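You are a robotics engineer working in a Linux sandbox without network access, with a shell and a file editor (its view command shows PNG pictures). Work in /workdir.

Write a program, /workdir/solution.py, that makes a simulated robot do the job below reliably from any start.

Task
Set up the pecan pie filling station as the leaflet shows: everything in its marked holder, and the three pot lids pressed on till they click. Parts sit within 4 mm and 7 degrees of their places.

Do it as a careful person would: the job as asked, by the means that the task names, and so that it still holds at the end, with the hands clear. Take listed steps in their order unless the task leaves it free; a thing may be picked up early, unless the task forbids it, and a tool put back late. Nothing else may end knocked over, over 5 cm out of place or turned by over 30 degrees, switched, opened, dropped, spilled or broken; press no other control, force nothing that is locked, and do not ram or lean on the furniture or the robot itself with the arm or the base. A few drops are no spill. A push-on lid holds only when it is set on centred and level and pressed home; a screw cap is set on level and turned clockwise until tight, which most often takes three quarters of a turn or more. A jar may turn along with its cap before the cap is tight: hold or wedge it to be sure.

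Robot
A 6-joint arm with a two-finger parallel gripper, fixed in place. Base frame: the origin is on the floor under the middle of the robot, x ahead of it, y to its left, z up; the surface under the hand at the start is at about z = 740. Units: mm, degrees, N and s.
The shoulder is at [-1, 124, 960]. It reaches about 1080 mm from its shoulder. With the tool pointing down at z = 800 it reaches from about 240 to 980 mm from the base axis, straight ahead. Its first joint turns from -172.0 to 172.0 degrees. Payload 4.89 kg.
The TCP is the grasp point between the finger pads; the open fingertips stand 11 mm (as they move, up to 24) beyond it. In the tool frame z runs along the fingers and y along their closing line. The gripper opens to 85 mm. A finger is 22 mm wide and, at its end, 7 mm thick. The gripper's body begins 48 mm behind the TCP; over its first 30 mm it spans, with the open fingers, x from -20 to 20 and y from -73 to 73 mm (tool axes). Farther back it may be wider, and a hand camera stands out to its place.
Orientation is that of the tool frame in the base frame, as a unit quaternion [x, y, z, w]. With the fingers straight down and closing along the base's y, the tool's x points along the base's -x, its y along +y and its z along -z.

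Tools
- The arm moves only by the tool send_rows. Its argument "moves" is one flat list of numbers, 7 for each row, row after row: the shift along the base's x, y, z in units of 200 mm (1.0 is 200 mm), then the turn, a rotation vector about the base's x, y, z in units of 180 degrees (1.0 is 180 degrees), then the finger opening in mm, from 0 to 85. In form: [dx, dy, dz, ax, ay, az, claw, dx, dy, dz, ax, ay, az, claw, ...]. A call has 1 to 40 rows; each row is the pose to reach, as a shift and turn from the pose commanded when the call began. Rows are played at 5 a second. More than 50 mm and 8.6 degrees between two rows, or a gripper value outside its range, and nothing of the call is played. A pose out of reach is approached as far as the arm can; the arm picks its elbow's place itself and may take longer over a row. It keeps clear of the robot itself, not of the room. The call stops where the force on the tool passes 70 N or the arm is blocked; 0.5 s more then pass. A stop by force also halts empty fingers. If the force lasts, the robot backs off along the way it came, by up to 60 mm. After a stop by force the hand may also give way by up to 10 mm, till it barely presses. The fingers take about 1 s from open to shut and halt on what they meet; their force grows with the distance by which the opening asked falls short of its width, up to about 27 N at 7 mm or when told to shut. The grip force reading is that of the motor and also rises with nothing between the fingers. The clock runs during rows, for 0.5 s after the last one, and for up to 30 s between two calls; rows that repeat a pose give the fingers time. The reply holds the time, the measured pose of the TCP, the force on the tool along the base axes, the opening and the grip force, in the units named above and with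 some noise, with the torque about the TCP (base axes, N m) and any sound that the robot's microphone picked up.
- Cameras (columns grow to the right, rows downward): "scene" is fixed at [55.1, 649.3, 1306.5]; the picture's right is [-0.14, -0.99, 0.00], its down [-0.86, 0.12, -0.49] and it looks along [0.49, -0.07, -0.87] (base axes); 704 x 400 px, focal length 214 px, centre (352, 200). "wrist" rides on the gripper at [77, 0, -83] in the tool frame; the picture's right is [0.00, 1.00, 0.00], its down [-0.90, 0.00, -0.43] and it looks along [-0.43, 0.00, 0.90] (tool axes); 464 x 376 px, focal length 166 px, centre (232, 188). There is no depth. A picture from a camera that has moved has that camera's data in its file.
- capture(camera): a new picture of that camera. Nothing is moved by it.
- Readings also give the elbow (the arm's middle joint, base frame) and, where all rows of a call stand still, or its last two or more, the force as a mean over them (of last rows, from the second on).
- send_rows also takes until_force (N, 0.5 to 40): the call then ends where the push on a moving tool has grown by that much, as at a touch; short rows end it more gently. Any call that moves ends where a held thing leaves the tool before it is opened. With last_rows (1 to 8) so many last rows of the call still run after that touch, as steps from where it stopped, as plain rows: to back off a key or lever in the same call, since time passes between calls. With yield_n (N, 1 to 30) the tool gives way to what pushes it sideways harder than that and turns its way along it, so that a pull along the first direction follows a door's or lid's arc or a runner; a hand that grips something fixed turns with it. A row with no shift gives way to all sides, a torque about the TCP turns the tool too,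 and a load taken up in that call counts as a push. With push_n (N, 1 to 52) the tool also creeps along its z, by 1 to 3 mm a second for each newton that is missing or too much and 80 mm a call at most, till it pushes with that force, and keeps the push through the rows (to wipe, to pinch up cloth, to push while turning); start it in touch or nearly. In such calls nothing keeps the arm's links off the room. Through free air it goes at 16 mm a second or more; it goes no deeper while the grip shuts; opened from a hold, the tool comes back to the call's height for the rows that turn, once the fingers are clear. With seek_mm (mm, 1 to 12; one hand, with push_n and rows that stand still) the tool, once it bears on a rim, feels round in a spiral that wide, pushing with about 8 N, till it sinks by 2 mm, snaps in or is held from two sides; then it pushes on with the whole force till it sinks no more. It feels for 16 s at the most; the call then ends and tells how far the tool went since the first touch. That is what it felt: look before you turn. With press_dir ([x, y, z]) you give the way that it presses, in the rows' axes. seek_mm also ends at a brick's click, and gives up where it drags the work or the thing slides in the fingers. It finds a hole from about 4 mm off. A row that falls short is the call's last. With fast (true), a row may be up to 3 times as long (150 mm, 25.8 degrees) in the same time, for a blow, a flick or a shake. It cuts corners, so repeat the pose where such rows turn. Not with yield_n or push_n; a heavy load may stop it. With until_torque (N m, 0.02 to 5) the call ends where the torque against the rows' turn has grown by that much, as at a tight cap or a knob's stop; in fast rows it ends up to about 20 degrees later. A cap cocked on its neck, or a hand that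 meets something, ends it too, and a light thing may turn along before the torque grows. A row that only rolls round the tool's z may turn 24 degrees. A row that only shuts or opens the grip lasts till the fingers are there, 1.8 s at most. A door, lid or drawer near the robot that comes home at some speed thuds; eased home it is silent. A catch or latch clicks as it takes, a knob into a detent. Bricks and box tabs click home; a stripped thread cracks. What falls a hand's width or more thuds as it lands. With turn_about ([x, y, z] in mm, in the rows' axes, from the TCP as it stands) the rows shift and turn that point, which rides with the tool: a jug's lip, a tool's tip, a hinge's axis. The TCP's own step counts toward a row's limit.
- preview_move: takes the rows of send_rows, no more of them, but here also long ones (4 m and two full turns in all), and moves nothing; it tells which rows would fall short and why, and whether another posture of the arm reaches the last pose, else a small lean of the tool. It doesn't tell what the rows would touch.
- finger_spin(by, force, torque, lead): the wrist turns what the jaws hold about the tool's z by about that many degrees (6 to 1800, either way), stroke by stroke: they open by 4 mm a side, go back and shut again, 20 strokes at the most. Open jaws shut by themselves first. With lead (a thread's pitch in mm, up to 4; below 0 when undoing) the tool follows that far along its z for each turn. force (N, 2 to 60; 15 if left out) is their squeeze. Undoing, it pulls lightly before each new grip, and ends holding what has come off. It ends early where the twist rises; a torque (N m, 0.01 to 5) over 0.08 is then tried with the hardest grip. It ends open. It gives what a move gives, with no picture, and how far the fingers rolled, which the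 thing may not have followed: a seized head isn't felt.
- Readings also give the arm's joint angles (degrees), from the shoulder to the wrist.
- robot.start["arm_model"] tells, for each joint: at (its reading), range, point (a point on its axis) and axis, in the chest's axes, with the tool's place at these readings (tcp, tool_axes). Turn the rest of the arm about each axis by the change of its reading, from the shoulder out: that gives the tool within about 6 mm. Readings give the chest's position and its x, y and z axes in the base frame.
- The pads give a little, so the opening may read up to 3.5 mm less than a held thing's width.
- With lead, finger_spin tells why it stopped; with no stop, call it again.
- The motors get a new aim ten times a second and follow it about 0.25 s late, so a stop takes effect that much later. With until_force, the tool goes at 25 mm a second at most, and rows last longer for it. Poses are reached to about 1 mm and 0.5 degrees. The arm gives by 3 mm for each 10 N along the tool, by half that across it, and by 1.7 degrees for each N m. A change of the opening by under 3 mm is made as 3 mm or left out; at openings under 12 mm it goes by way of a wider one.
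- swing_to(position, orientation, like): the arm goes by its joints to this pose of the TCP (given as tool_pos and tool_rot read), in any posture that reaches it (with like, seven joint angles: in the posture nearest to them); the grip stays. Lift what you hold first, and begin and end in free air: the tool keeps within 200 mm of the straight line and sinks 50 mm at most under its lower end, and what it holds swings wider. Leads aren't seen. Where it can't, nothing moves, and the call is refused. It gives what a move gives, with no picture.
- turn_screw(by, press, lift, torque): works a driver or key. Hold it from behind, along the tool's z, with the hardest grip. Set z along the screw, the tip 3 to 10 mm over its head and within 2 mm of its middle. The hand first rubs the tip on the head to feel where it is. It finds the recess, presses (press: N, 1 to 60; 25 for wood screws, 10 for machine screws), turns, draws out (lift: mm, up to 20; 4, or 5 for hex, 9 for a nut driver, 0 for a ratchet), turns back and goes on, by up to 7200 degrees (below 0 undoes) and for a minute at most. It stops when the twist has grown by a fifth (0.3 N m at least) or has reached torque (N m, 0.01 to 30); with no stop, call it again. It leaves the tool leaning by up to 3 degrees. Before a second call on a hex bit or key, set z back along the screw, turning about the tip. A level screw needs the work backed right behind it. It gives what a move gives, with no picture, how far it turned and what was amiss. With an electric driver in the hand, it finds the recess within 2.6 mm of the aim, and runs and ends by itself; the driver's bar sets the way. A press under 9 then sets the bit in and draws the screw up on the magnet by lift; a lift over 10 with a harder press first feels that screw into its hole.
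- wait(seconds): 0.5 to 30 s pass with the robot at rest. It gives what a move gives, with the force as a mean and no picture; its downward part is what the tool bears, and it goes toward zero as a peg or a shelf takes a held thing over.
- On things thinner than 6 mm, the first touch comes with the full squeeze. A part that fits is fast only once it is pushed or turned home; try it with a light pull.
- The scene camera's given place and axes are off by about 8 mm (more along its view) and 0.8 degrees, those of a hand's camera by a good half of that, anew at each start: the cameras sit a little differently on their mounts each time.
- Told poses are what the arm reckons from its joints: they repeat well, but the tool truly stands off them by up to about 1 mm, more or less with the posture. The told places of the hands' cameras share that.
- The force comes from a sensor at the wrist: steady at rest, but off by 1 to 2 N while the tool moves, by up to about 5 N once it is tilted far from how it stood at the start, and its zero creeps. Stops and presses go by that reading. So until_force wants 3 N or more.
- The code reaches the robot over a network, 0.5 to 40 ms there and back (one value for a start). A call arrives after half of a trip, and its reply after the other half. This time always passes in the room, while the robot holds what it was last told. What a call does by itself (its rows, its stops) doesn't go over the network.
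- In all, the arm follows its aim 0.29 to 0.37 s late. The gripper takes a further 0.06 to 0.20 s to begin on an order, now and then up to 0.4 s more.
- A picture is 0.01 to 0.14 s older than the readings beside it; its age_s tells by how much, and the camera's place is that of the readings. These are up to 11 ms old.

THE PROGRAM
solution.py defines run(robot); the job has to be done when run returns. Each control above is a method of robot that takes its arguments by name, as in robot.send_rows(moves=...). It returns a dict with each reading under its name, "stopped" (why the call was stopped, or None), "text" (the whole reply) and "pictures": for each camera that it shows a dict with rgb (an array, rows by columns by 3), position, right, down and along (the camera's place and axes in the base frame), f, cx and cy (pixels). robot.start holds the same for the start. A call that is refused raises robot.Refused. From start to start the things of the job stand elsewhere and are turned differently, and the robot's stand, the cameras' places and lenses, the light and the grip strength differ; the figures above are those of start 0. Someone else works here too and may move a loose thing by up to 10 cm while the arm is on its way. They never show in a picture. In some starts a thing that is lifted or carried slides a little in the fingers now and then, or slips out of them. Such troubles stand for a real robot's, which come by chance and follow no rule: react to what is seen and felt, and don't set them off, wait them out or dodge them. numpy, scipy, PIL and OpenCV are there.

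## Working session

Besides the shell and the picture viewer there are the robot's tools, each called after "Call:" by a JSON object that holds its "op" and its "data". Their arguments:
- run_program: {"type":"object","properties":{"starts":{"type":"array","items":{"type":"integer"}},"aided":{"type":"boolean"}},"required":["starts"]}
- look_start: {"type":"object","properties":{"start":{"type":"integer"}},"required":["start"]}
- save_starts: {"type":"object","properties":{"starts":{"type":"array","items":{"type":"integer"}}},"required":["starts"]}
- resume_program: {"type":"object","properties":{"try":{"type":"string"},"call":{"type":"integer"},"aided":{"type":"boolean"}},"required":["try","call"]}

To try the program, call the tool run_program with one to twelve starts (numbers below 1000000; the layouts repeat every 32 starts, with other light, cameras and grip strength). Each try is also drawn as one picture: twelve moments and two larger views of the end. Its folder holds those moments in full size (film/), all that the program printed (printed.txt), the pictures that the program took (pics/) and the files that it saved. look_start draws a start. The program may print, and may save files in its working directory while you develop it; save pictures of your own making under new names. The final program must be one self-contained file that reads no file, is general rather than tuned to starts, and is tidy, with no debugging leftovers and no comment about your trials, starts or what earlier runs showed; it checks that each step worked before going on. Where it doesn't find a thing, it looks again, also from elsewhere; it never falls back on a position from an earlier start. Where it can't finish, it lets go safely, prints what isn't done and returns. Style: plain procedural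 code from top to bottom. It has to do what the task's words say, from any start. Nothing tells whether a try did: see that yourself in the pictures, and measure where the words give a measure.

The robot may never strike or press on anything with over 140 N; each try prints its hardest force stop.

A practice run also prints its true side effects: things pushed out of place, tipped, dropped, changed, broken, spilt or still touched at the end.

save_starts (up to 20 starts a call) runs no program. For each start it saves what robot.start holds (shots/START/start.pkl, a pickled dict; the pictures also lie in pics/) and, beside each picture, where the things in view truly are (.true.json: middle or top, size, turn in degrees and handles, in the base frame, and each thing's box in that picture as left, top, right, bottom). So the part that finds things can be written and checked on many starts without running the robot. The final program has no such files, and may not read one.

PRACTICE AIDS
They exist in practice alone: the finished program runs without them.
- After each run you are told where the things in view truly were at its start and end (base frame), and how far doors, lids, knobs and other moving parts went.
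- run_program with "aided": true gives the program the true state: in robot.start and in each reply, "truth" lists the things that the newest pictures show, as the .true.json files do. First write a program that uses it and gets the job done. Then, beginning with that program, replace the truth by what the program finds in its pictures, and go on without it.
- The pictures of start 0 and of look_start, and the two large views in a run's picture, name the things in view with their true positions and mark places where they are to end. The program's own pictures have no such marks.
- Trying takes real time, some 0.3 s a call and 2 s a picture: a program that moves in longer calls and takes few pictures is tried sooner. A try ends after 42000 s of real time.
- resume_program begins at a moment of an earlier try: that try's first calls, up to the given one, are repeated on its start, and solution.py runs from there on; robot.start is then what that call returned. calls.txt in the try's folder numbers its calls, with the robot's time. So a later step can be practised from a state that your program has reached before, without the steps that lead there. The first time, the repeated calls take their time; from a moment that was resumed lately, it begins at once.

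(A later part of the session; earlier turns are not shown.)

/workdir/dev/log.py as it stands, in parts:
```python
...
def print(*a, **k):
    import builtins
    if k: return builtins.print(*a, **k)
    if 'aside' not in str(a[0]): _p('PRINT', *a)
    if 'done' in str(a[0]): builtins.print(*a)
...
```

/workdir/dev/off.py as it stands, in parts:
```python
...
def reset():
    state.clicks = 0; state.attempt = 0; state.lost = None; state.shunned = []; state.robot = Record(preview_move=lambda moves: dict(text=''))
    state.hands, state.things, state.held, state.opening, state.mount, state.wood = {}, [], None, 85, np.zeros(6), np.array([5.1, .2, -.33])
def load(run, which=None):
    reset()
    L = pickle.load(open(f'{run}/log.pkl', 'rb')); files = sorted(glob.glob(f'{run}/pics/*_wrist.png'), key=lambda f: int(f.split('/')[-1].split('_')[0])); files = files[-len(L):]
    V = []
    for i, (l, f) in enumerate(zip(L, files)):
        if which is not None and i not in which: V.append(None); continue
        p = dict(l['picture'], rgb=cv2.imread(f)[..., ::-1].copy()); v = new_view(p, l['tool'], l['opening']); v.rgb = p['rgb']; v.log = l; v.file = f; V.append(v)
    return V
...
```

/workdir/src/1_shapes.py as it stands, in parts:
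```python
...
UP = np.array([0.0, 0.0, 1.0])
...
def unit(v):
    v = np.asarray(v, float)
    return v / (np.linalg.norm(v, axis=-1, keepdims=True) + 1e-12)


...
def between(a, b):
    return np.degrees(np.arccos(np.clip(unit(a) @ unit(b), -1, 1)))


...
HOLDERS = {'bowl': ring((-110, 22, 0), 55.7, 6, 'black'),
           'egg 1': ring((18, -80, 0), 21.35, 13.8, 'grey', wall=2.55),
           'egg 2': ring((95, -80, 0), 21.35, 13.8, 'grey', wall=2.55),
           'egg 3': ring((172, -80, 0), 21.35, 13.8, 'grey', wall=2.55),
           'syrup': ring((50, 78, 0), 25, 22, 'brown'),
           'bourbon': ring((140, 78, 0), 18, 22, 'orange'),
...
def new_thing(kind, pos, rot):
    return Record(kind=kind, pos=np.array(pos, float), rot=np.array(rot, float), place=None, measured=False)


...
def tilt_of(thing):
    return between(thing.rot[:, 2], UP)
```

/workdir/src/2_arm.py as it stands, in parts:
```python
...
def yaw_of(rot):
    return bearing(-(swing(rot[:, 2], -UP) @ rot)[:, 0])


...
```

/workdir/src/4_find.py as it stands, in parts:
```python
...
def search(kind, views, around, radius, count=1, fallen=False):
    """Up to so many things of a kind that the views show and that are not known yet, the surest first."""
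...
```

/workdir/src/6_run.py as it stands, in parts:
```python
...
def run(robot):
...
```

View /workdir/runs/024_start66/film.png

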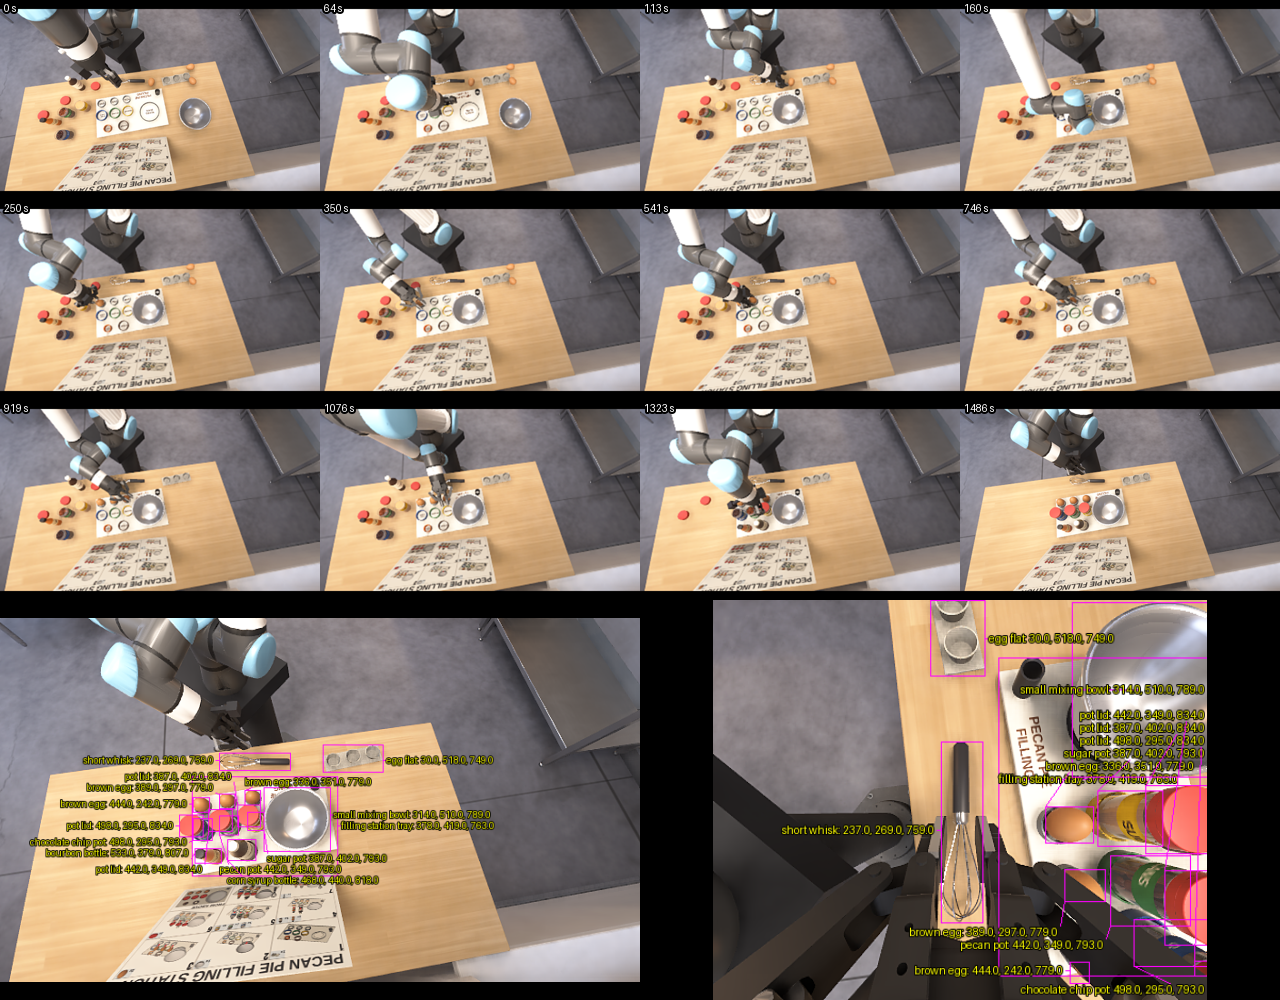

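```bash
cd /workdir && cat dev/feet.py; sed -n 8,45p runs/024_start74/trace.txt | cut -c1-200
```

```text
exec(open('/workdir/dev/off.py').read())
def feet(run):
    L=pickle.load(open(run+'/log.pkl','rb')); out=[]; reset()
    for i,l in enumerate(L[:-1]):
        if l['tag']!='look<look_closely' or l['opening']>30: continue
        n=L[i+1]
        ch=[k for k,(a,b) in enumerate(zip(l['things'],n['things'])) if a[0]=='egg' and a[3] and b[3]==a[3] and not np.allclose(a[2],b[2]) and not b[4]]
        for k in ch:
            _,p,r,place,_=n['things'][k]; tr=n['things'][0]; s=tr[1]+tr[2]@HOLDERS[place].at
            hist=[];t_end=l['time']
            for m in L[i:]:
                e=[t for t in m['things'] if t[3]==place]
                if not e: break
                c=[x for x in m['truth'] if 'brown egg' in x['name'] and np.hypot(*(x['centre']-p)[:2])<15]
                if c: hist.append((m['time']-l['time'],c[0]['tilt']))
            out.append(Record(run=run,place=place,f=(p-s)[:2],th=r[:2,2]*57.3,c=(p+20.5*r[:,2]-s)[:2],hist=hist,t=l['time']))
    return out
if __name__=='__main__':
  for run in sys.argv[1:]:
    for o in feet(run):
        if o.hist and o.hist[-1][0]>60:
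            h=[f'{b}@{a:.0f}' for j,(a,b) in enumerate(o.hist) if j==0 or b!=o.hist[j-1][1]]
            print(run[-2:],o.place,'tilt %.1f c %.2f f %.2f  th-c %4.0f f-c %4.0f'%(np.hypot(*o.th),np.hypot(*o.c),np.hypot(*o.f),wrap(bearing(o.th)-bearing(o.c)),wrap(bearing(o.f)-bearing(o.c))),' '.join(h),'..%.0f'%o.hist[-1][0])
 109.6 c41 v14 look_closely bowl [0.7, 692.33, 0.4] [391.1 482.3 788.4] tilt 0.3 az 46 [true-me [-0.1  0.7  0.6] tilt 0] 
 109.6 c41 v14 sits_well bowl True off [ 0.4 -0.8 -0.6] foot 0.92 
 109.6 c41 v14 try_step bowl True ----------------- 
 118.8 c45 v16 look_closely egg [0.96, 232.02, 0.22] [-22.1 751.2 759.5] tilt 96.2 az -167 [true-me [-0.9  0.8 -0.5] tilt 98] 
 125.9 c48 v17 still_there egg True [1.0, 79.28, 0.17] [true-me [-0.3  0.7 -0.5] tilt 98] 
 135.5 c52 v17 pick_up egg True score 46 beta 35 tilt 61 open 58 width 42.0 grip 17.2 
 147.0 c55 v18 in hand 0.92 foot [-1.7 -0.   0.6] turn [ 0.1  0.  -0. ] width 42.0 tilt 0.7 [true-me [-0.1  0.4  0.3] tilt 2]
 147.0 c55 v18 seen_seat [ 0.2  0.1 -0.1] [0.87, 759.95, 0.28] 
 150.5 c57 v18 creep True foot z 750.5 xy [500.6 203.8] F [-2.6, -1.3, -1.6] 
 152.7 c59 v18 creep True foot z 750.9 xy [500.7 204.4] F [-3.2, -1.3, -2.4] 
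 154.9 c61 v18 creep True foot z 750.6 xy [500.5 203.3] F [-2.4, -0.2, -1.4] 
 157.2 c63 v18 creep True foot z 750.5 xy [499.1 204.1] F [-2.4, -0.8, -1.4] 
 159.5 c65 v18 creep True foot z 750.3 xy [500.2 203.3] F [-2.9, -0.8, -1.5] 
 161.7 c67 v18 creep True foot z 750.5 xy [500.1 204.3] F [-2.7, -1.1, -1.3] 
 164.0 c69 v18 creep True foot z 750.5 xy [500.3 203.4] F [-2.6, -1.0, -1.3] 
 164.0 c69 v18 centre_foot err [ 0.1 -0.4] 
 176.9 c78 v21 look_closely egg [1.0, 474.11, 0.17] [497.6 201.2 778.4] tilt 13.6 az -124 [true-me [ 0.4 -0.2  0.6] tilt 14] 
 176.9 c78 v21 sits_well egg 3 False off [-2.2 -2.5 -1.4] foot 3.46 
 176.9 c78 v21 try_step egg 3 False ----------------- (4s)
 183.9 c81 v22 still_there egg True [0.99, 65.59, 0.27] [true-me [ 0.4 -0.2  0.6] tilt 14] 
 192.4 c85 v22 pick_up egg True score 55 beta 0 tilt 14 open 58 width 40.9 grip 16.9 
 193.7 c87 v23 in hand 0.86 foot [-0.1  0.1 -0.1] turn [-0.1 -0.1 -0. ] width 40.9 tilt 0.5 [true-me [0.3 0.1 0.3] tilt 0]
 193.7 c87 v23 seen_seat [ 0.  -0.2 -0. ] [0.83, 358.27, 0.34] 
 197.2 c89 v23 creep True foot z 750.6 xy [500.3 203.9] F [-0.1, 0.2, 0.6] 
 199.4 c91 v23 creep True foot z 750.4 xy [500.  203.4] F [-0.5, 0.8, -0.1] 
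 199.4 c91 v23 centre_foot err [-0. -0.] 
 214.0 c100 v26 look_closely egg [0.99, 532.96, 0.14] [501.6 202.5 779.1] tilt 3.3 az -27 [true-me [ 0.4 -0.5 -0.1] tilt 3] 
 214.0 c100 v26 sits_well egg 3 False off [ 1.9 -1.3 -0.7] foot 0.67 
 214.0 c100 v26 try_step egg 3 False ----------------- (3s)
 221.6 c103 v27 still_there egg True [0.98, 72.09, 0.12] [true-me [ 0.2 -0.1 -0.1] tilt 3] 
 229.6 c107 v27 pick_up egg True score 54 beta 0 tilt 3 open 58 width 42.4 grip 17.4 
 230.7 c109 v28 in hand 0.92 foot [ 0.3  0.1 -0.4] turn [-0.2 -0.1  0. ] width 42.4 tilt 0.3 [true-me [ 0.1  0.8 -0.4] tilt 1]
 230.7 c109 v28 seen_seat [-0.  -0.1 -0. ] [0.88, 310.32, 0.33] 
 234.1 c111 v28 creep True foot z 750.8 xy [499.8 203.5] F [-0.9, 0.4, 0.4] 
 234.1 c111 v28 centre_foot err [ 0.2 -0. ] 
 249.9 c120 v31 look_closely egg [1.0, 466.84, 0.14] [497.2 202.3 779. ] tilt 7.1 az -148 [true-me [-0.2 -0.3  0. ] tilt 7] 
 249.9 c120 v31 sits_well egg 3 False off [-2.5 -1.4 -0.8] foot 0.67 
 249.9 c120 v31 try_step egg 3 False ----------------- (4s)
```

```bash
cd /workdir && cat > dev/eggs.py <<'E'
"""egg set-down dataset: eggs.py runs..."""
exec(open('/workdir/dev/off.py').read())
import re
def data(run):
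    L=pickle.load(open(run+'/log.pkl','rb')); reset(); out=[]
    T=open(run+'/trace.txt').read().split('\n')
    for i,l in enumerate(L):
        if not l['tag'].startswith('set_down'): continue
        h=[k for k,t in enumerate(l['things']) if t[4] and t[0]=='egg']
        if not h or i+1>=len(L) or L[i+1]['tag'].startswith('set_down'): continue
        j=i+1
        while j<len(L) and L[j]['tag']=='look<look_closely' and j<i+4: j+=1
        if j>=len(L) or j-i<3: continue
        k=h[0]; place=L[i+1]['things'][k][3]
        if not place or L[j]['things'][k][3]!=place: continue
        _,p,r,_,_=L[j]['things'][k]; tr=L[j]['things'][0]; s=tr[1]+tr[2]@HOLDERS[place].at
        _,p0,r0,_,_=L[i+1]['things'][k]
        R=l['tool'][1]; y=unit(R[:,1]*[1,1,0]); x=np.cross(y,-UP); F=np.array([x[:2],y[:2]])
        pv=L[i-1]; pre=pv['things'][k]; Rp=pv['tool'][1]
        # pre-grip pose in the pick tool's frame
        tr_in=[c for c in l['truth'] if 'brown egg' in c['name'] and np.linalg.norm(c['centre']-l['things'][k][1])<45]
        m=[re.search(r'foot \[(.*?)\] turn \[(.*?)\] width ([\d.]+)',t) for t in T if f' v{i} in hand' in t][0]
        ss=[re.search(r'seen_seat \[(.*?)\]',t) for t in T if f' v{i} seen_seat' in t][0]
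        ss=np.array(ss[1].split(),float)[:2]
        out.append(Record(run=run[-2:],i=i,place=place,first=pre[3] is None,tooltilt=between(R[:,2],-UP),f=F@(p-s)[:2],th=F@r[:2,2]*57.3,
            f0=F@((p0-s)[:2]-ss),ss=F@ss,th0=F@r0[:2,2]*57.3,pre=tilt_of(new_thing(*pre[:3])),prez=(Rp.T@pre[2][:,2])*57.3,dfoot=np.array(m[1].split(),float),dturn=np.array(m[2].split(),float),width=float(m[3]),
            intilt=tr_in[0]['tilt'] if tr_in else -1,yaw=yaw_of(R),pos=s))
    return out
if __name__=='__main__':
    D=[d for r in sys.argv[1:] for d in data(r)]
    pickle.dump(D,open('/tmp/eggs.pkl','wb'))
    np.set_printoptions(formatter=dict(float=lambda v:f'{v:5.1f}'))
    for d in D: print(d.run,d.place[-1],'F' if d.first else ' ',f'tool {d.tooltilt:3.0f} yaw {d.yaw:4.0f} pre {d.pre:4.1f} w {d.width:.1f} in {d.intilt}','df',d.dfoot,'f0',d.f0,'th0',d.th0,'-> f',d.f,'th',d.th)
E
python3 dev/eggs.py runs/024_start{56,66,67,71,72,74,75,76} | head -110
```

```text
56 3 F tool  35 yaw -129 pre 98.5 w 42.2 in 2 df [ -0.4   0.0  -0.5] f0 [ -0.1   0.1] th0 [  0.1   1.9] -> f [ -0.5  -0.3] th [  3.4   5.3]
56 3   tool   1 yaw    1 pre  6.3 w 41.5 in 1 df [ -0.8  -0.0   0.5] f0 [  0.2  -0.1] th0 [ -0.5  -2.5] -> f [  4.4   0.1] th [-13.2  -3.6]
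56 3   tool   0 yaw  -16 pre 13.8 w 42.8 in 1 df [ -0.3   0.0   0.2] f0 [ -0.1   0.2] th0 [ -0.2   2.7] -> f [ -0.3  -1.2] th [  6.1   4.0]
56 3   tool   1 yaw  -45 pre  7.3 w 41.1 in 1 df [ -1.3  -0.1   0.4] f0 [  0.0  -0.4] th0 [ -0.1  -2.0] -> f [  0.8  -2.1] th [ -6.4   4.9]
56 3   tool   1 yaw    0 pre  8.0 w 41.5 in 1 df [ -0.0   0.0   0.8] f0 [  0.2   0.2] th0 [  0.3   2.7] -> f [  1.9  -0.1] th [ -9.5  -0.1]
56 3   tool   1 yaw   -0 pre  9.6 w 41.1 in 1 df [ -0.5   0.0   1.0] f0 [ -0.2  -0.2] th0 [ -0.1  -2.3] -> f [  0.6  -0.1] th [ -4.4  -3.4]
56 3   tool   0 yaw  -29 pre  5.6 w 42.2 in 1 df [ -1.3   0.1   0.7] f0 [  0.3   0.4] th0 [  0.2   1.9] -> f [  1.8  -0.8] th [ -8.9   5.2]
56 3   tool   0 yaw    0 pre 10.4 w 41.1 in 1 df [ -0.0   0.1   0.6] f0 [ -0.0   0.1] th0 [  0.3  -2.6] -> f [  2.3  -0.2] th [-11.3   1.0]
56 3   tool   0 yaw   -0 pre 11.4 w 40.8 in 1 df [  1.2   0.0   0.7] f0 [ -0.1   0.3] th0 [  0.4   2.2] -> f [  0.5  -0.4] th [  2.7   4.2]
56 2 F tool  49 yaw  -76 pre 97.5 w 42.5 in 2 df [ -1.5  -0.1   1.5] f0 [ -0.1   0.3] th0 [ -0.1   2.8] -> f [  2.4  -1.8] th [-10.6   4.2]
56 2   tool   0 yaw  -60 pre 11.5 w 42.2 in 2 df [  0.4   0.0  -0.2] f0 [ -0.1  -0.0] th0 [ -0.6  -2.8] -> f [ -0.8  -0.3] th [  1.2  -4.8]
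56 2   tool   0 yaw   60 pre  4.9 w 41.5 in 0 df [ -0.3  -0.0   0.9] f0 [ -0.3   0.4] th0 [ -0.1   2.7] -> f [  0.2   0.3] th [  0.3   2.8]
56 1 F tool   0 yaw   52 pre  2.0 w 40.8 in 2 df [  0.3  -0.0   0.0] f0 [ -0.0  -0.1] th0 [ -0.2   3.1] -> f [  0.5  -0.3] th [ -4.0   4.8]
56 1   tool   0 yaw   76 pre  6.3 w 42.2 in 1 df [ -0.1   0.1   0.0] f0 [  0.3   0.0] th0 [ -0.1  -2.4] -> f [  0.6   0.8] th [ -4.8  -5.7]
56 1   tool   1 yaw   30 pre  7.5 w 42.8 in 1 df [ -0.4  -0.0   0.5] f0 [  0.2   0.3] th0 [  0.3   2.0] -> f [  1.2   0.1] th [ -6.7   3.0]
56 1   tool   0 yaw   59 pre  7.4 w 40.8 in 2 df [ -0.0  -0.0  -0.0] f0 [ -0.3  -0.1] th0 [  0.0  -2.1] -> f [ -0.3   0.3] th [ -4.3  -2.9]
56 1   tool   1 yaw    0 pre  7.0 w 41.1 in 2 df [ -0.9   0.0   0.7] f0 [  0.2   0.4] th0 [ -0.6   2.9] -> f [  1.3   0.2] th [ -5.1   4.3]
56 1   tool   0 yaw   -0 pre  6.7 w 41.1 in 2 df [ -0.7   0.0   0.5] f0 [  0.0  -0.2] th0 [  0.1  -2.8] -> f [  0.9  -1.0] th [ -0.7  -2.5]
56 1   tool  20 yaw  -44 pre  2.6 w 41.1 in 2 df [ -0.1   0.0  -0.1] f0 [  0.1   0.5] th0 [ -0.5   2.8] -> f [  0.2  -0.4] th [  2.1   5.3]
56 1   tool   0 yaw   -0 pre  5.7 w 41.1 in 2 df [ -0.7   0.0   0.7] f0 [ -0.1  -0.4] th0 [  0.0  -2.7] -> f [  0.4  -1.2] th [ -1.2   7.8]
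56 1   tool   0 yaw    0 pre  7.9 w 41.5 in 3 df [ -0.1   0.0   0.2] f0 [ -0.0  -0.0] th0 [ -0.5   2.6] -> f [  0.4  -1.0] th [ -1.9   7.3]
56 1   tool   0 yaw    1 pre  7.6 w 41.5 in 2 df [ -0.7   0.0   0.1] f0 [  0.2  -0.4] th0 [ -0.0  -2.7] -> f [  0.0  -1.5] th [ -0.7   8.5]
56 1   tool   0 yaw   -1 pre  8.5 w 41.5 in 2 df [ -0.3  -0.0   0.2] f0 [ -0.2   0.2] th0 [ -0.3   2.2] -> f [  1.1  -1.0] th [ -2.4   7.3]
56 1   tool   0 yaw  -14 pre  7.7 w 41.5 in 2 df [ -0.4   0.1   0.1] f0 [ -0.1  -0.1] th0 [ -0.8  -2.3] -> f [  0.2  -1.9] th [  2.0   9.5]
56 1   tool   1 yaw    1 pre  9.8 w 42.5 in 2 df [ -0.8   0.0   0.3] f0 [ -0.3  -0.0] th0 [ -0.2   2.4] -> f [  0.8  -1.1] th [ -5.0   6.6]
66 3 F tool  63 yaw   90 pre 97.1 w 42.0 in 1 df [  0.0   0.1   0.5] f0 [ -0.4  -0.0] th0 [  0.5  -3.2] -> f [ -0.8   1.0] th [  3.7  -7.2]
66 3   tool   0 yaw  -14 pre  8.2 w 42.0 in 1 df [  1.7   0.1   0.6] f0 [  0.1   0.0] th0 [ -0.1   2.5] -> f [ -0.1  -0.3] th [ -3.6   4.4]
66 3   tool   0 yaw   89 pre  5.7 w 42.0 in 0 df [  0.8  -0.1  -0.9] f0 [  0.0  -0.0] th0 [  0.1  -2.2] -> f [ -0.1   1.2] th [ -2.4  -7.4]
66 3   tool   0 yaw   -1 pre  7.8 w 40.4 in 1 df [ -0.5  -0.0  -0.1] f0 [ -0.2   0.2] th0 [  0.3   2.0] -> f [  0.8  -0.4] th [ -6.6   3.7]
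66 3   tool   0 yaw   -1 pre  7.6 w 40.4 in 0 df [ -0.6   0.0  -0.2] f0 [ -0.3  -0.2] th0 [ -0.0  -2.4] -> f [  0.1  -1.3] th [ -0.4  -1.4]
66 3   tool   1 yaw  105 pre  1.5 w 42.4 in 2 df [ -0.1  -0.1  -1.0] f0 [  0.2   0.3] th0 [ -0.0   2.2] -> f [  0.1   0.4] th [ -0.2   4.6]
66 2 F tool  55 yaw  151 pre 97.3 w 42.4 in 1 df [  0.4   0.0  -0.8] f0 [ -0.3   0.4] th0 [  0.4   2.3] -> f [  0.2   0.6] th [  1.9   4.1]
66 2   tool   0 yaw   90 pre  4.5 w 42.4 in 2 df [ -0.1  -0.1  -0.4] f0 [  0.2  -0.2] th0 [  0.2  -2.3] -> f [  0.0   0.7] th [  1.3  -6.6]
66 2   tool   0 yaw  135 pre  6.8 w 42.4 in 2 df [  0.3  -0.0  -2.0] f0 [ -0.2  -0.1] th0 [  0.0   2.2] -> f [ -4.1   0.9] th [ 14.3  -1.5]
66 2   tool   0 yaw  134 pre 14.6 w 42.4 in 2 df [ -0.2  -0.1   0.0] f0 [ -0.0  -0.4] th0 [  0.4  -2.6] -> f [ -1.6   1.3] th [  8.9  -3.7]
66 2   tool   1 yaw  135 pre  9.7 w 42.0 in 0 df [ -0.2  -0.1  -0.5] f0 [  0.2   0.1] th0 [  0.2   2.9] -> f [ -4.0   0.2] th [ 14.1   0.5]
66 2   tool   1 yaw  136 pre 14.3 w 42.0 in 3 df [  0.1  -0.0  -1.5] f0 [  0.1  -0.5] th0 [  0.2  -2.9] -> f [ -0.7   0.2] th [  6.9   0.3]
66 2   tool   0 yaw  136 pre  7.0 w 41.6 in 0 df [ -0.0  -0.0  -2.0] f0 [ -0.3   0.1] th0 [ -0.6   2.3] -> f [ -7.1  -1.1] th [ 20.6   5.3]
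66 2   tool   0 yaw  121 pre 21.8 w 40.8 in 2 df [ -0.1  -0.0   0.3] f0 [  0.2   0.0] th0 [  0.2  -2.8] -> f [  0.2   1.4] th [  3.0  -7.4]
66 2   tool   1 yaw    1 pre  8.0 w 42.8 in 2 df [  0.3   0.1  -0.3] f0 [  0.1   0.3] th0 [ -0.4   2.7] -> f [  0.9  -0.6] th [ -7.3   2.2]
66 2   tool   0 yaw   -1 pre  7.7 w 42.4 in 1 df [ -0.3   0.1  -0.6] f0 [  0.2  -0.1] th0 [ -0.0  -2.5] -> f [  0.5  -1.0] th [ -5.2   5.7]
66 2   tool   0 yaw   75 pre  7.7 w 40.8 in 2 df [  0.3  -0.0  -1.0] f0 [  0.1   0.4] th0 [  0.7   2.3] -> f [ -0.4   1.0] th [  0.7   2.6]
66 1 F tool  45 yaw  -45 pre 87.0 w 41.6 in 0 df [ -0.8  -0.0   0.3] f0 [  0.4   0.1] th0 [ -0.3   2.3] -> f [  1.6  -0.9] th [ -2.7   7.9]
66 1   tool   1 yaw   89 pre  8.4 w 40.4 in 2 df [  0.9  -0.1  -1.7] f0 [  0.4  -0.2] th0 [  0.5  -2.7] -> f [  0.5   0.9] th [ -5.1  -6.2]
66 1   tool   0 yaw   89 pre  8.1 w 42.0 in 2 df [  0.6  -0.1  -1.7] f0 [  0.1   0.2] th0 [  0.2   2.7] -> f [ -2.0   0.3] th [ 10.4  -1.3]
66 1   tool   0 yaw  105 pre 10.5 w 40.8 in 5 df [ -1.2  -0.1  -2.3] f0 [ -0.2  -0.4] th0 [  0.6  -2.4] -> f [  0.3  -0.6] th [ -5.4   4.5]
66 1   tool   0 yaw  136 pre  7.0 w 42.4 in 2 df [  1.0  -0.1  -0.8] f0 [ -0.1   0.1] th0 [  0.3   3.0] -> f [  0.6   1.3] th [ -6.7  -4.6]
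66 1   tool   1 yaw  105 pre  8.2 w 40.8 in 2 df [  1.0  -0.0  -1.8] f0 [  0.1  -0.6] th0 [  0.7  -2.5] -> f [ -0.1   0.0] th [ -5.2  -2.1]
67 3 F tool  63 yaw -105 pre 103.9 w 41.9 in 1 df [  0.5  -0.1  -0.7] f0 [  0.1  -0.6] th0 [  0.4  -2.7] -> f [  0.0  -0.8] th [ -0.8  -2.8]
67 3   tool   0 yaw    0 pre  2.9 w 41.3 in 1 df [  0.1   0.1  -0.6] f0 [ -0.3   0.1] th0 [ -0.3   2.2] -> f [  1.6  -0.6] th [ -7.7   5.5]
67 3   tool   0 yaw   45 pre  9.5 w 40.8 in 1 df [  0.2   0.1  -1.4] f0 [ -0.2  -0.2] th0 [ -0.4  -3.0] -> f [  0.4   0.2] th [ -4.6   3.6]
67 3   tool   1 yaw   91 pre  5.8 w 40.3 in 2 df [  0.3   0.1  -0.8] f0 [  0.3   0.1] th0 [  0.5   2.6] -> f [  0.0  -0.4] th [ -0.1   5.5]
67 2 F tool  63 yaw  165 pre 97.9 w 41.9 in 2 df [  0.3  -0.0  -1.1] f0 [ -0.0   0.0] th0 [ -0.0   3.0] -> f [  0.5  -0.9] th [ -0.5   7.6]
67 2   tool   0 yaw   90 pre  7.6 w 41.9 in 1 df [  0.6   0.1  -1.0] f0 [ -0.1  -0.3] th0 [ -0.1  -3.1] -> f [ -0.4   0.0] th [ -0.6  -4.6]
67 1 F tool  55 yaw -180 pre 89.2 w 41.6 in 1 df [ -0.3  -0.0  -0.2] f0 [  0.1   0.3] th0 [ -0.2   2.7] -> f [  0.7  -0.1] th [ -5.3   4.5]
67 1   tool   1 yaw   45 pre  7.0 w 41.6 in 0 df [ -0.6  -0.0   0.3] f0 [ -0.4  -0.1] th0 [ -0.3  -2.2] -> f [  0.9  -0.5] th [ -6.8   3.2]
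67 1   tool   1 yaw   74 pre  7.5 w 41.6 in 1 df [  0.4   0.1  -0.3] f0 [  0.3   0.4] th0 [ -0.6   2.2] -> f [ -0.0  -0.2] th [  5.7   1.9]
67 1   tool   1 yaw   89 pre  6.1 w 40.8 in 1 df [  0.6   0.1  -1.1] f0 [  0.0  -0.6] th0 [  0.1  -2.6] -> f [ -0.4  -0.4] th [  0.0  -3.8]
67 1   tool   0 yaw  136 pre  3.8 w 41.6 in 1 df [  0.4   0.1  -0.9] f0 [ -0.1   0.4] th0 [  0.6   2.5] -> f [ -0.8  -0.2] th [  6.5   3.4]
67 1   tool   0 yaw  105 pre  7.3 w 41.6 in 1 df [  0.3   0.0  -0.7] f0 [ -0.0  -0.2] th0 [  0.1  -2.7] -> f [ -0.4   0.2] th [  0.4  -5.5]
71 3 F tool  43 yaw   14 pre 101.5 w 41.9 in 5 df [  0.2  -0.0   0.3] f0 [ -0.2   0.5] th0 [  0.0   2.6] -> f [ -1.3   0.8] th [  3.3   3.2]
71 3   tool   0 yaw  135 pre  4.6 w 42.2 in 0 df [ -0.6  -0.1   0.6] f0 [  0.0   0.1] th0 [  0.2  -2.8] -> f [ -0.3   0.8] th [  2.7  -6.5]
71 3   tool   0 yaw   29 pre  7.1 w 42.2 in 1 df [  0.0   0.0  -0.2] f0 [  0.4   0.3] th0 [  0.3   2.4] -> f [  1.8  -0.9] th [ -6.4   6.0]
71 3   tool   0 yaw   75 pre  8.8 w 41.9 in 0 df [ -0.4   0.0   0.2] f0 [ -0.2  -0.1] th0 [ -0.3  -2.3] -> f [ -0.1  -0.2] th [  1.4  -5.0]
71 2 F tool  49 yaw   45 pre 100.6 w 42.2 in 4 df [ -1.1  -0.1   1.0] f0 [  0.3   0.1] th0 [  0.5   2.8] -> f [ -0.6  -0.6] th [  5.2   5.1]
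71 2   tool   0 yaw   -0 pre  7.3 w 41.3 in 2 df [ -0.7  -0.0   1.1] f0 [  0.2  -0.1] th0 [ -0.4  -2.5] -> f [  1.3  -1.4] th [ -7.2   5.8]
71 2   tool   0 yaw   46 pre  9.3 w 42.9 in 1 df [  0.3   0.0  -1.1] f0 [ -0.2   0.0] th0 [  0.5   2.1] -> f [  0.8  -0.7] th [ -4.7   4.9]
71 2   tool   0 yaw   89 pre  6.8 w 41.6 in 2 df [  1.3   0.0  -0.5] f0 [ -0.2  -0.2] th0 [  0.0  -2.4] -> f [ -0.6   0.3] th [  2.9  -6.2]
71 2   tool   1 yaw  135 pre  6.9 w 41.6 in 1 df [ -0.0  -0.0   0.6] f0 [ -0.0   0.1] th0 [ -0.3   2.3] -> f [ -0.9   1.2] th [  2.5  -7.8]
71 2   tool   0 yaw   75 pre  8.3 w 41.9 in 1 df [  1.4   0.1  -0.5] f0 [ -0.1  -0.2] th0 [ -0.4  -2.8] -> f [ -1.0  -0.4] th [  0.7  -4.5]
71 2   tool   0 yaw  134 pre  4.6 w 41.3 in 1 df [ -0.1  -0.0   0.1] f0 [  0.3   0.4] th0 [  0.2   3.0] -> f [ -0.1   0.6] th [  0.4   3.5]
71 1 F tool  63 yaw -180 pre 97.8 w 41.9 in 1 df [  0.4   0.0  -0.2] f0 [ -0.2  -0.2] th0 [  0.2  -2.2] -> f [ -0.6   0.7] th [ -1.9  -5.4]
71 1   tool   1 yaw  105 pre  5.7 w 41.9 in 1 df [  0.5  -0.1   0.3] f0 [ -0.1   0.3] th0 [ -0.2   2.8] -> f [ -0.4   0.9] th [ -1.2   2.1]
71 1   tool   0 yaw  135 pre  2.5 w 41.3 in 0 df [ -0.5  -0.1   0.4] f0 [ -0.1  -0.5] th0 [ -0.5  -2.6] -> f [ -0.3   0.5] th [ -1.0  -5.8]
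71 1   tool   0 yaw   74 pre  5.8 w 41.9 in 0 df [  0.5   0.0   0.5] f0 [ -0.1   0.3] th0 [  0.6   3.0] -> f [  0.1   0.4] th [ -3.1   3.5]
72 3 F tool  50 yaw   90 pre 97.1 w 41.6 in 2 df [ -1.1   0.1   0.3] f0 [  0.0  -0.1] th0 [ -0.1  -2.0] -> f [  0.0   1.2] th [  0.3  -8.7]
72 3   tool   1 yaw   -0 pre  8.7 w 40.9 in 2 df [ -1.3  -0.1   0.8] f0 [  0.2   0.3] th0 [  0.2   2.3] -> f [  0.6   0.4] th [ -0.2   3.7]
72 3   tool   0 yaw   90 pre  3.8 w 41.9 in 1 df [  0.2   0.0  -0.2] f0 [ -0.1  -0.1] th0 [  0.4  -2.3] -> f [ -0.4  -0.4] th [  0.2  -4.9]
72 3   tool   0 yaw   -0 pre  5.0 w 40.9 in 2 df [ -0.3  -0.1   0.4] f0 [ -0.1   0.1] th0 [  0.5   3.1] -> f [  0.4  -0.2] th [ -1.2   5.4]
72 2 F tool  35 yaw   50 pre 50.2 w 42.2 in 1 df [ -0.7   0.0   0.8] f0 [ -0.3   0.1] th0 [ -0.2   2.5] -> f [ -0.1  -1.0] th [  1.8   7.7]
72 2   tool   1 yaw  151 pre  8.0 w 41.2 in 0 df [ -0.2   0.0  -0.1] f0 [ -0.1  -0.4] th0 [  0.4  -2.2] -> f [ -2.1   0.0] th [  8.8  -3.3]
72 2   tool   0 yaw   -1 pre  9.5 w 41.9 in 1 df [  0.5  -0.1   0.4] f0 [ -0.1   0.1] th0 [  0.3   2.2] -> f [ -0.1  -0.2] th [  5.5  -1.0]
72 1 F tool  49 yaw   -0 pre 80.5 w 41.9 in 1 df [  0.3   0.1   1.4] f0 [ -0.0  -0.1] th0 [  0.6   2.4] -> f [  0.8  -0.1] th [ -4.4   5.4]
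72 1   tool   0 yaw   90 pre  7.0 w 40.9 in 1 df [  0.6   0.0   0.2] f0 [  0.2   0.0] th0 [  0.3  -2.2] -> f [  0.0   0.4] th [  1.0  -5.4]
72 3   tool  20 yaw   58 pre  9.1 w 41.2 in 0 df [ -0.6  -0.0   1.1] f0 [  0.2   0.0] th0 [ -0.2   2.3] -> f [  1.6  -0.5] th [ -8.2   2.6]
72 3   tool  20 yaw   74 pre  8.7 w 42.2 in 1 df [ -1.3   0.0   0.9] f0 [  0.1  -0.0] th0 [  0.3  -2.7] -> f [  5.9   0.3] th [-17.3  -3.9]
72 3   tool  20 yaw   58 pre 18.0 w 40.9 in 2 df [ -4.5  -0.1   0.4] f0 [  0.1   0.3] th0 [ -0.1   2.5] -> f [ -0.5  -0.2] th [  2.4   5.3]
72 3   tool  19 yaw   91 pre  5.8 w 42.2 in 1 df [  0.2  -0.1  -0.1] f0 [  0.2  -0.0] th0 [  0.4  -2.8] -> f [  0.5   0.3] th [ -3.1  -5.5]
72 3   tool   0 yaw   44 pre  6.3 w 41.6 in 1 df [ -1.1   0.0   0.8] f0 [  0.2   0.2] th0 [  0.1   2.0] -> f [  0.6  -0.4] th [ -0.7   5.4]
72 3   tool  20 yaw   76 pre  5.4 w 41.9 in 1 df [ -0.3   0.0   0.8] f0 [ -0.1   0.2] th0 [  0.3  -2.3] -> f [  1.3  -0.0] th [ -7.9  -0.7]
72 3   tool  20 yaw   75 pre  8.0 w 41.6 in 1 df [ -0.6   0.0   1.0] f0 [ -0.2   0.3] th0 [  0.4   2.5] -> f [  0.5  -0.6] th [  1.9   4.7]
72 3   tool   1 yaw   45 pre  5.1 w 40.9 in 0 df [ -0.7   0.0   1.0] f0 [  0.1  -0.5] th0 [  0.2  -2.9] -> f [  0.8  -0.6] th [  1.7  -2.9]
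72 3   tool   0 yaw   60 pre  3.4 w 42.2 in 1 df [ -0.5  -0.0   0.4] f0 [  0.3   0.3] th0 [  0.4   2.3] -> f [  1.6  -0.1] th [ -8.0   1.9]
72 3   tool  20 yaw   75 pre  8.2 w 40.3 in 1 df [ -0.4  -0.0   0.2] f0 [ -0.0  -0.3] th0 [ -0.0  -2.7] -> f [  0.7  -0.1] th [ -0.4  -3.9]
72 1   tool  35 yaw   15 pre  6.6 w 41.9 in 1 df [  0.3   0.1   0.1] f0 [ -0.1   0.0] th0 [  0.1   2.4] -> f [  0.3   1.6] th [ -2.4  -9.2]
72 1   tool  34 yaw   16 pre  9.5 w 41.6 in 3 df [  1.0   0.2   1.4] f0 [  0.2  -0.4] th0 [ -0.0  -2.5] -> f [  0.2   1.1] th [  0.5  -7.9]
74 3 F tool  36 yaw  -90 pre 96.2 w 42.0 in 2 df [ -1.7  -0.0   0.6] f0 [ -0.4   0.3] th0 [  0.7   2.7] -> f [  3.1   1.6] th [-11.1  -7.7]
74 3   tool   1 yaw   59 pre 13.6 w 40.9 in 0 df [ -0.1   0.1  -0.1] f0 [  0.0  -0.2] th0 [  0.2  -2.6] -> f [  0.3  -0.6] th [ -0.3  -3.2]
74 3   tool   0 yaw  120 pre  3.3 w 42.4 in 1 df [  0.3   0.1  -0.4] f0 [  0.2   0.1] th0 [  0.2   2.6] -> f [ -0.2  -0.6] th [  0.3   7.1]
74 3   tool   0 yaw   30 pre  7.1 w 42.8 in 1 df [ -0.2   0.0  -0.0] f0 [ -0.1  -0.4] th0 [ -0.1  -3.0] -> f [  2.2  -0.5] th [-10.1   3.1]
74 3   tool   0 yaw   45 pre 10.6 w 41.6 in 0 df [  0.4   0.0  -0.1] f0 [ -0.3   0.5] th0 [  0.4   2.9] -> f [ -0.1  -0.4] th [  4.7   3.4]
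74 3   tool   0 yaw   15 pre  5.8 w 41.6 in 1 df [ -0.5  -0.0   0.2] f0 [ -0.3  -0.2] th0 [  0.2  -2.7] -> f [  0.9  -0.1] th [ -6.2  -2.7]
74 3   tool   1 yaw   -1 pre  6.7 w 41.2 in 0 df [ -0.5   0.0   0.1] f0 [  0.4   0.7] th0 [  0.2   1.9] -> f [  1.8   0.0] th [ -7.6   2.9]
74 3   tool   0 yaw   14 pre  8.2 w 41.6 in 0 df [ -0.6  -0.0   0.5] f0 [  0.2  -0.4] th0 [  0.1  -2.9] -> f [  1.2  -0.3] th [ -6.7  -1.8]
74 3   tool   0 yaw    1 pre  7.0 w 41.2 in 0 df [ -0.8   0.0   0.2] f0 [ -0.2   0.3] th0 [ -0.5   2.4] -> f [  0.6  -0.0] th [ -5.5   3.8]
74 3   tool   1 yaw   45 pre  6.6 w 41.2 in 1 df [ -0.2  -0.0   0.2] f0 [ -0.4  -0.4] th0 [  0.2  -2.4] -> f [  0.9  -0.4] th [ -6.3  -0.8]
74 3   tool   0 yaw   44 pre  6.3 w 41.2 in 0 df [ -0.5   0.1  -0.2] f0 [ -0.6   0.4] th0 [  0.2   2.3] -> f [  0.9   0.2] th [ -8.1   0.1]
74 3   tool   0 yaw   45 pre  8.1 w 41.2 in 0 df [ -0.2   0.1  -0.8] f0 [  0.3  -0.1] th0 [  0.0  -3.0] -> f [  0.4  -0.4] th [ -3.1  -4.1]
74 2 F tool  50 yaw  -30 pre 97.6 w 42.0 in 1 df [ -0.2   0.1   0.7] f0 [ -0.3   0.3] th0 [  0.4   2.7] -> f [  0.8   0.5] th [ -4.4   3.0]
74 2   tool   0 yaw    1 pre  5.3 w 42.0 in 1 df [ -0.4   0.1  -0.7] f0 [  0.4  -0.1] th0 [ -0.4  -2.8] -> f [  0.7  -0.4] th [ -4.2  -3.8]
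```

```bash
cd /workdir && cat > /tmp/r1.py <<'E'
import pickle, numpy as np
from types import SimpleNamespace as Record
np.set_printoptions(suppress=True,precision=2,linewidth=200)
D=[d for d in pickle.load(open('/tmp/eggs.pkl','rb')) if not d.first and d.tooltilt<5]
print(len(D))
def reg(name,y,X,names):
    X=np.array(X,float); y=np.array(y); w=np.ones(len(y))
    for _ in range(10):
        c=np.linalg.lstsq(X*w[:,None],y*w,rcond=None)[0]; r=y-X@c; w=1/np.sqrt(1+(r/.7)**2)
    se=1.48*np.median(abs(r))*np.sqrt(np.diag(np.linalg.inv(X.T@X)))
    print(name,'mad0 %.2f mad %.2f'%(1.48*np.median(abs(y)),1.48*np.median(abs(r))),' '.join(f'{n}={a:.2f}±{b:.2f}' for n,a,b in zip(names,c,se)))
N=['1','dfx','dfz','prex','prey','cos','sin','ssx','ssy','side']
X=[[1,d.dfoot[0],d.dfoot[2],d.prez[0],d.prez[1],np.cos(np.radians(d.yaw)),np.sin(np.radians(d.yaw)),d.ss[0],d.ss[1],np.sign(d.th0[1])] for d in D]
reg('fx',[d.f[0]-d.f0[0] for d in D],X,N)
reg('fy',[d.f[1]-d.f0[1] for d in D],X,N)
X2=[[x[0]]+x[3:] for x in X]; N2=N[:1]+N[3:]
reg('dfx',[d.dfoot[0] for d in D],X2,N2)
reg('dfz',[d.dfoot[2] for d in D],X2,N2)
# base frame
for run in sorted({d.run for d in D}):
    E=[d for d in D if d.run==run]; out=[]
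    for d in E:
        a=np.radians(d.yaw); y=np.array([-np.sin(a),np.cos(a)]); x=-np.array([np.cos(a),np.sin(a)])
        out.append(np.r_[d.f[0]*x+d.f[1]*y, d.th[0]*x+d.th[1]*y, d.ss[0]*x+d.ss[1]*y])
    print(run,len(E),np.median(out,0))
E
python3 /tmp/r1.py
```

```text
110
fx mad0 0.80 mad 0.44 1=-0.06±0.10 dfx=-0.38±0.08 dfz=-0.01±0.07 prex=0.51±0.25 prey=0.22±0.24 cos=0.88±0.10 sin=0.06±0.13 ssx=0.42±0.34 ssy=0.86±0.33 side=0.13±0.04
fy mad0 0.72 mad 0.53 1=-0.05±0.12 dfx=0.12±0.09 dfz=0.15±0.09 prex=-0.18±0.30 prey=-0.33±0.29 cos=-0.53±0.11 sin=0.51±0.15 ssx=0.46±0.41 ssy=-0.56±0.39 side=-0.21±0.05
dfx mad0 0.67 mad 0.48 1=-0.38±0.10 prex=-0.25±0.27 prey=-0.42±0.26 cos=-0.08±0.10 sin=0.48±0.13 ssx=0.12±0.37 ssy=0.46±0.35 side=0.05±0.05
dfz mad0 0.59 mad 0.43 1=0.31±0.09 prex=-0.43±0.24 prey=-0.17±0.23 cos=0.21±0.09 sin=-0.64±0.12 ssx=1.05±0.33 ssy=0.27±0.31 side=-0.00±0.04
56 21 [-0.79 -0.55  4.34  3.2   0.1  -0.1 ]
66 20 [-0.78 -0.07  5.78  0.61  0.   -0.  ]
67 9 [-0.3  -0.    2.58  0.58  0.1   0.2 ]
71 12 [-0.51 -0.14  3.79  3.22 -0.    0.  ]
72 9 [-0.38 -0.2   1.16 -0.23  0.   -0.3 ]
74 16 [-0.41 -0.37  4.64 -0.87 -0.   -0.1 ]
75 1 [-0.05 -0.35 -1.23 -4.07 -0.1  -0.1 ]
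76 22 [-0.92 -0.08  2.77 -1.82  0.   -0.1 ]
```

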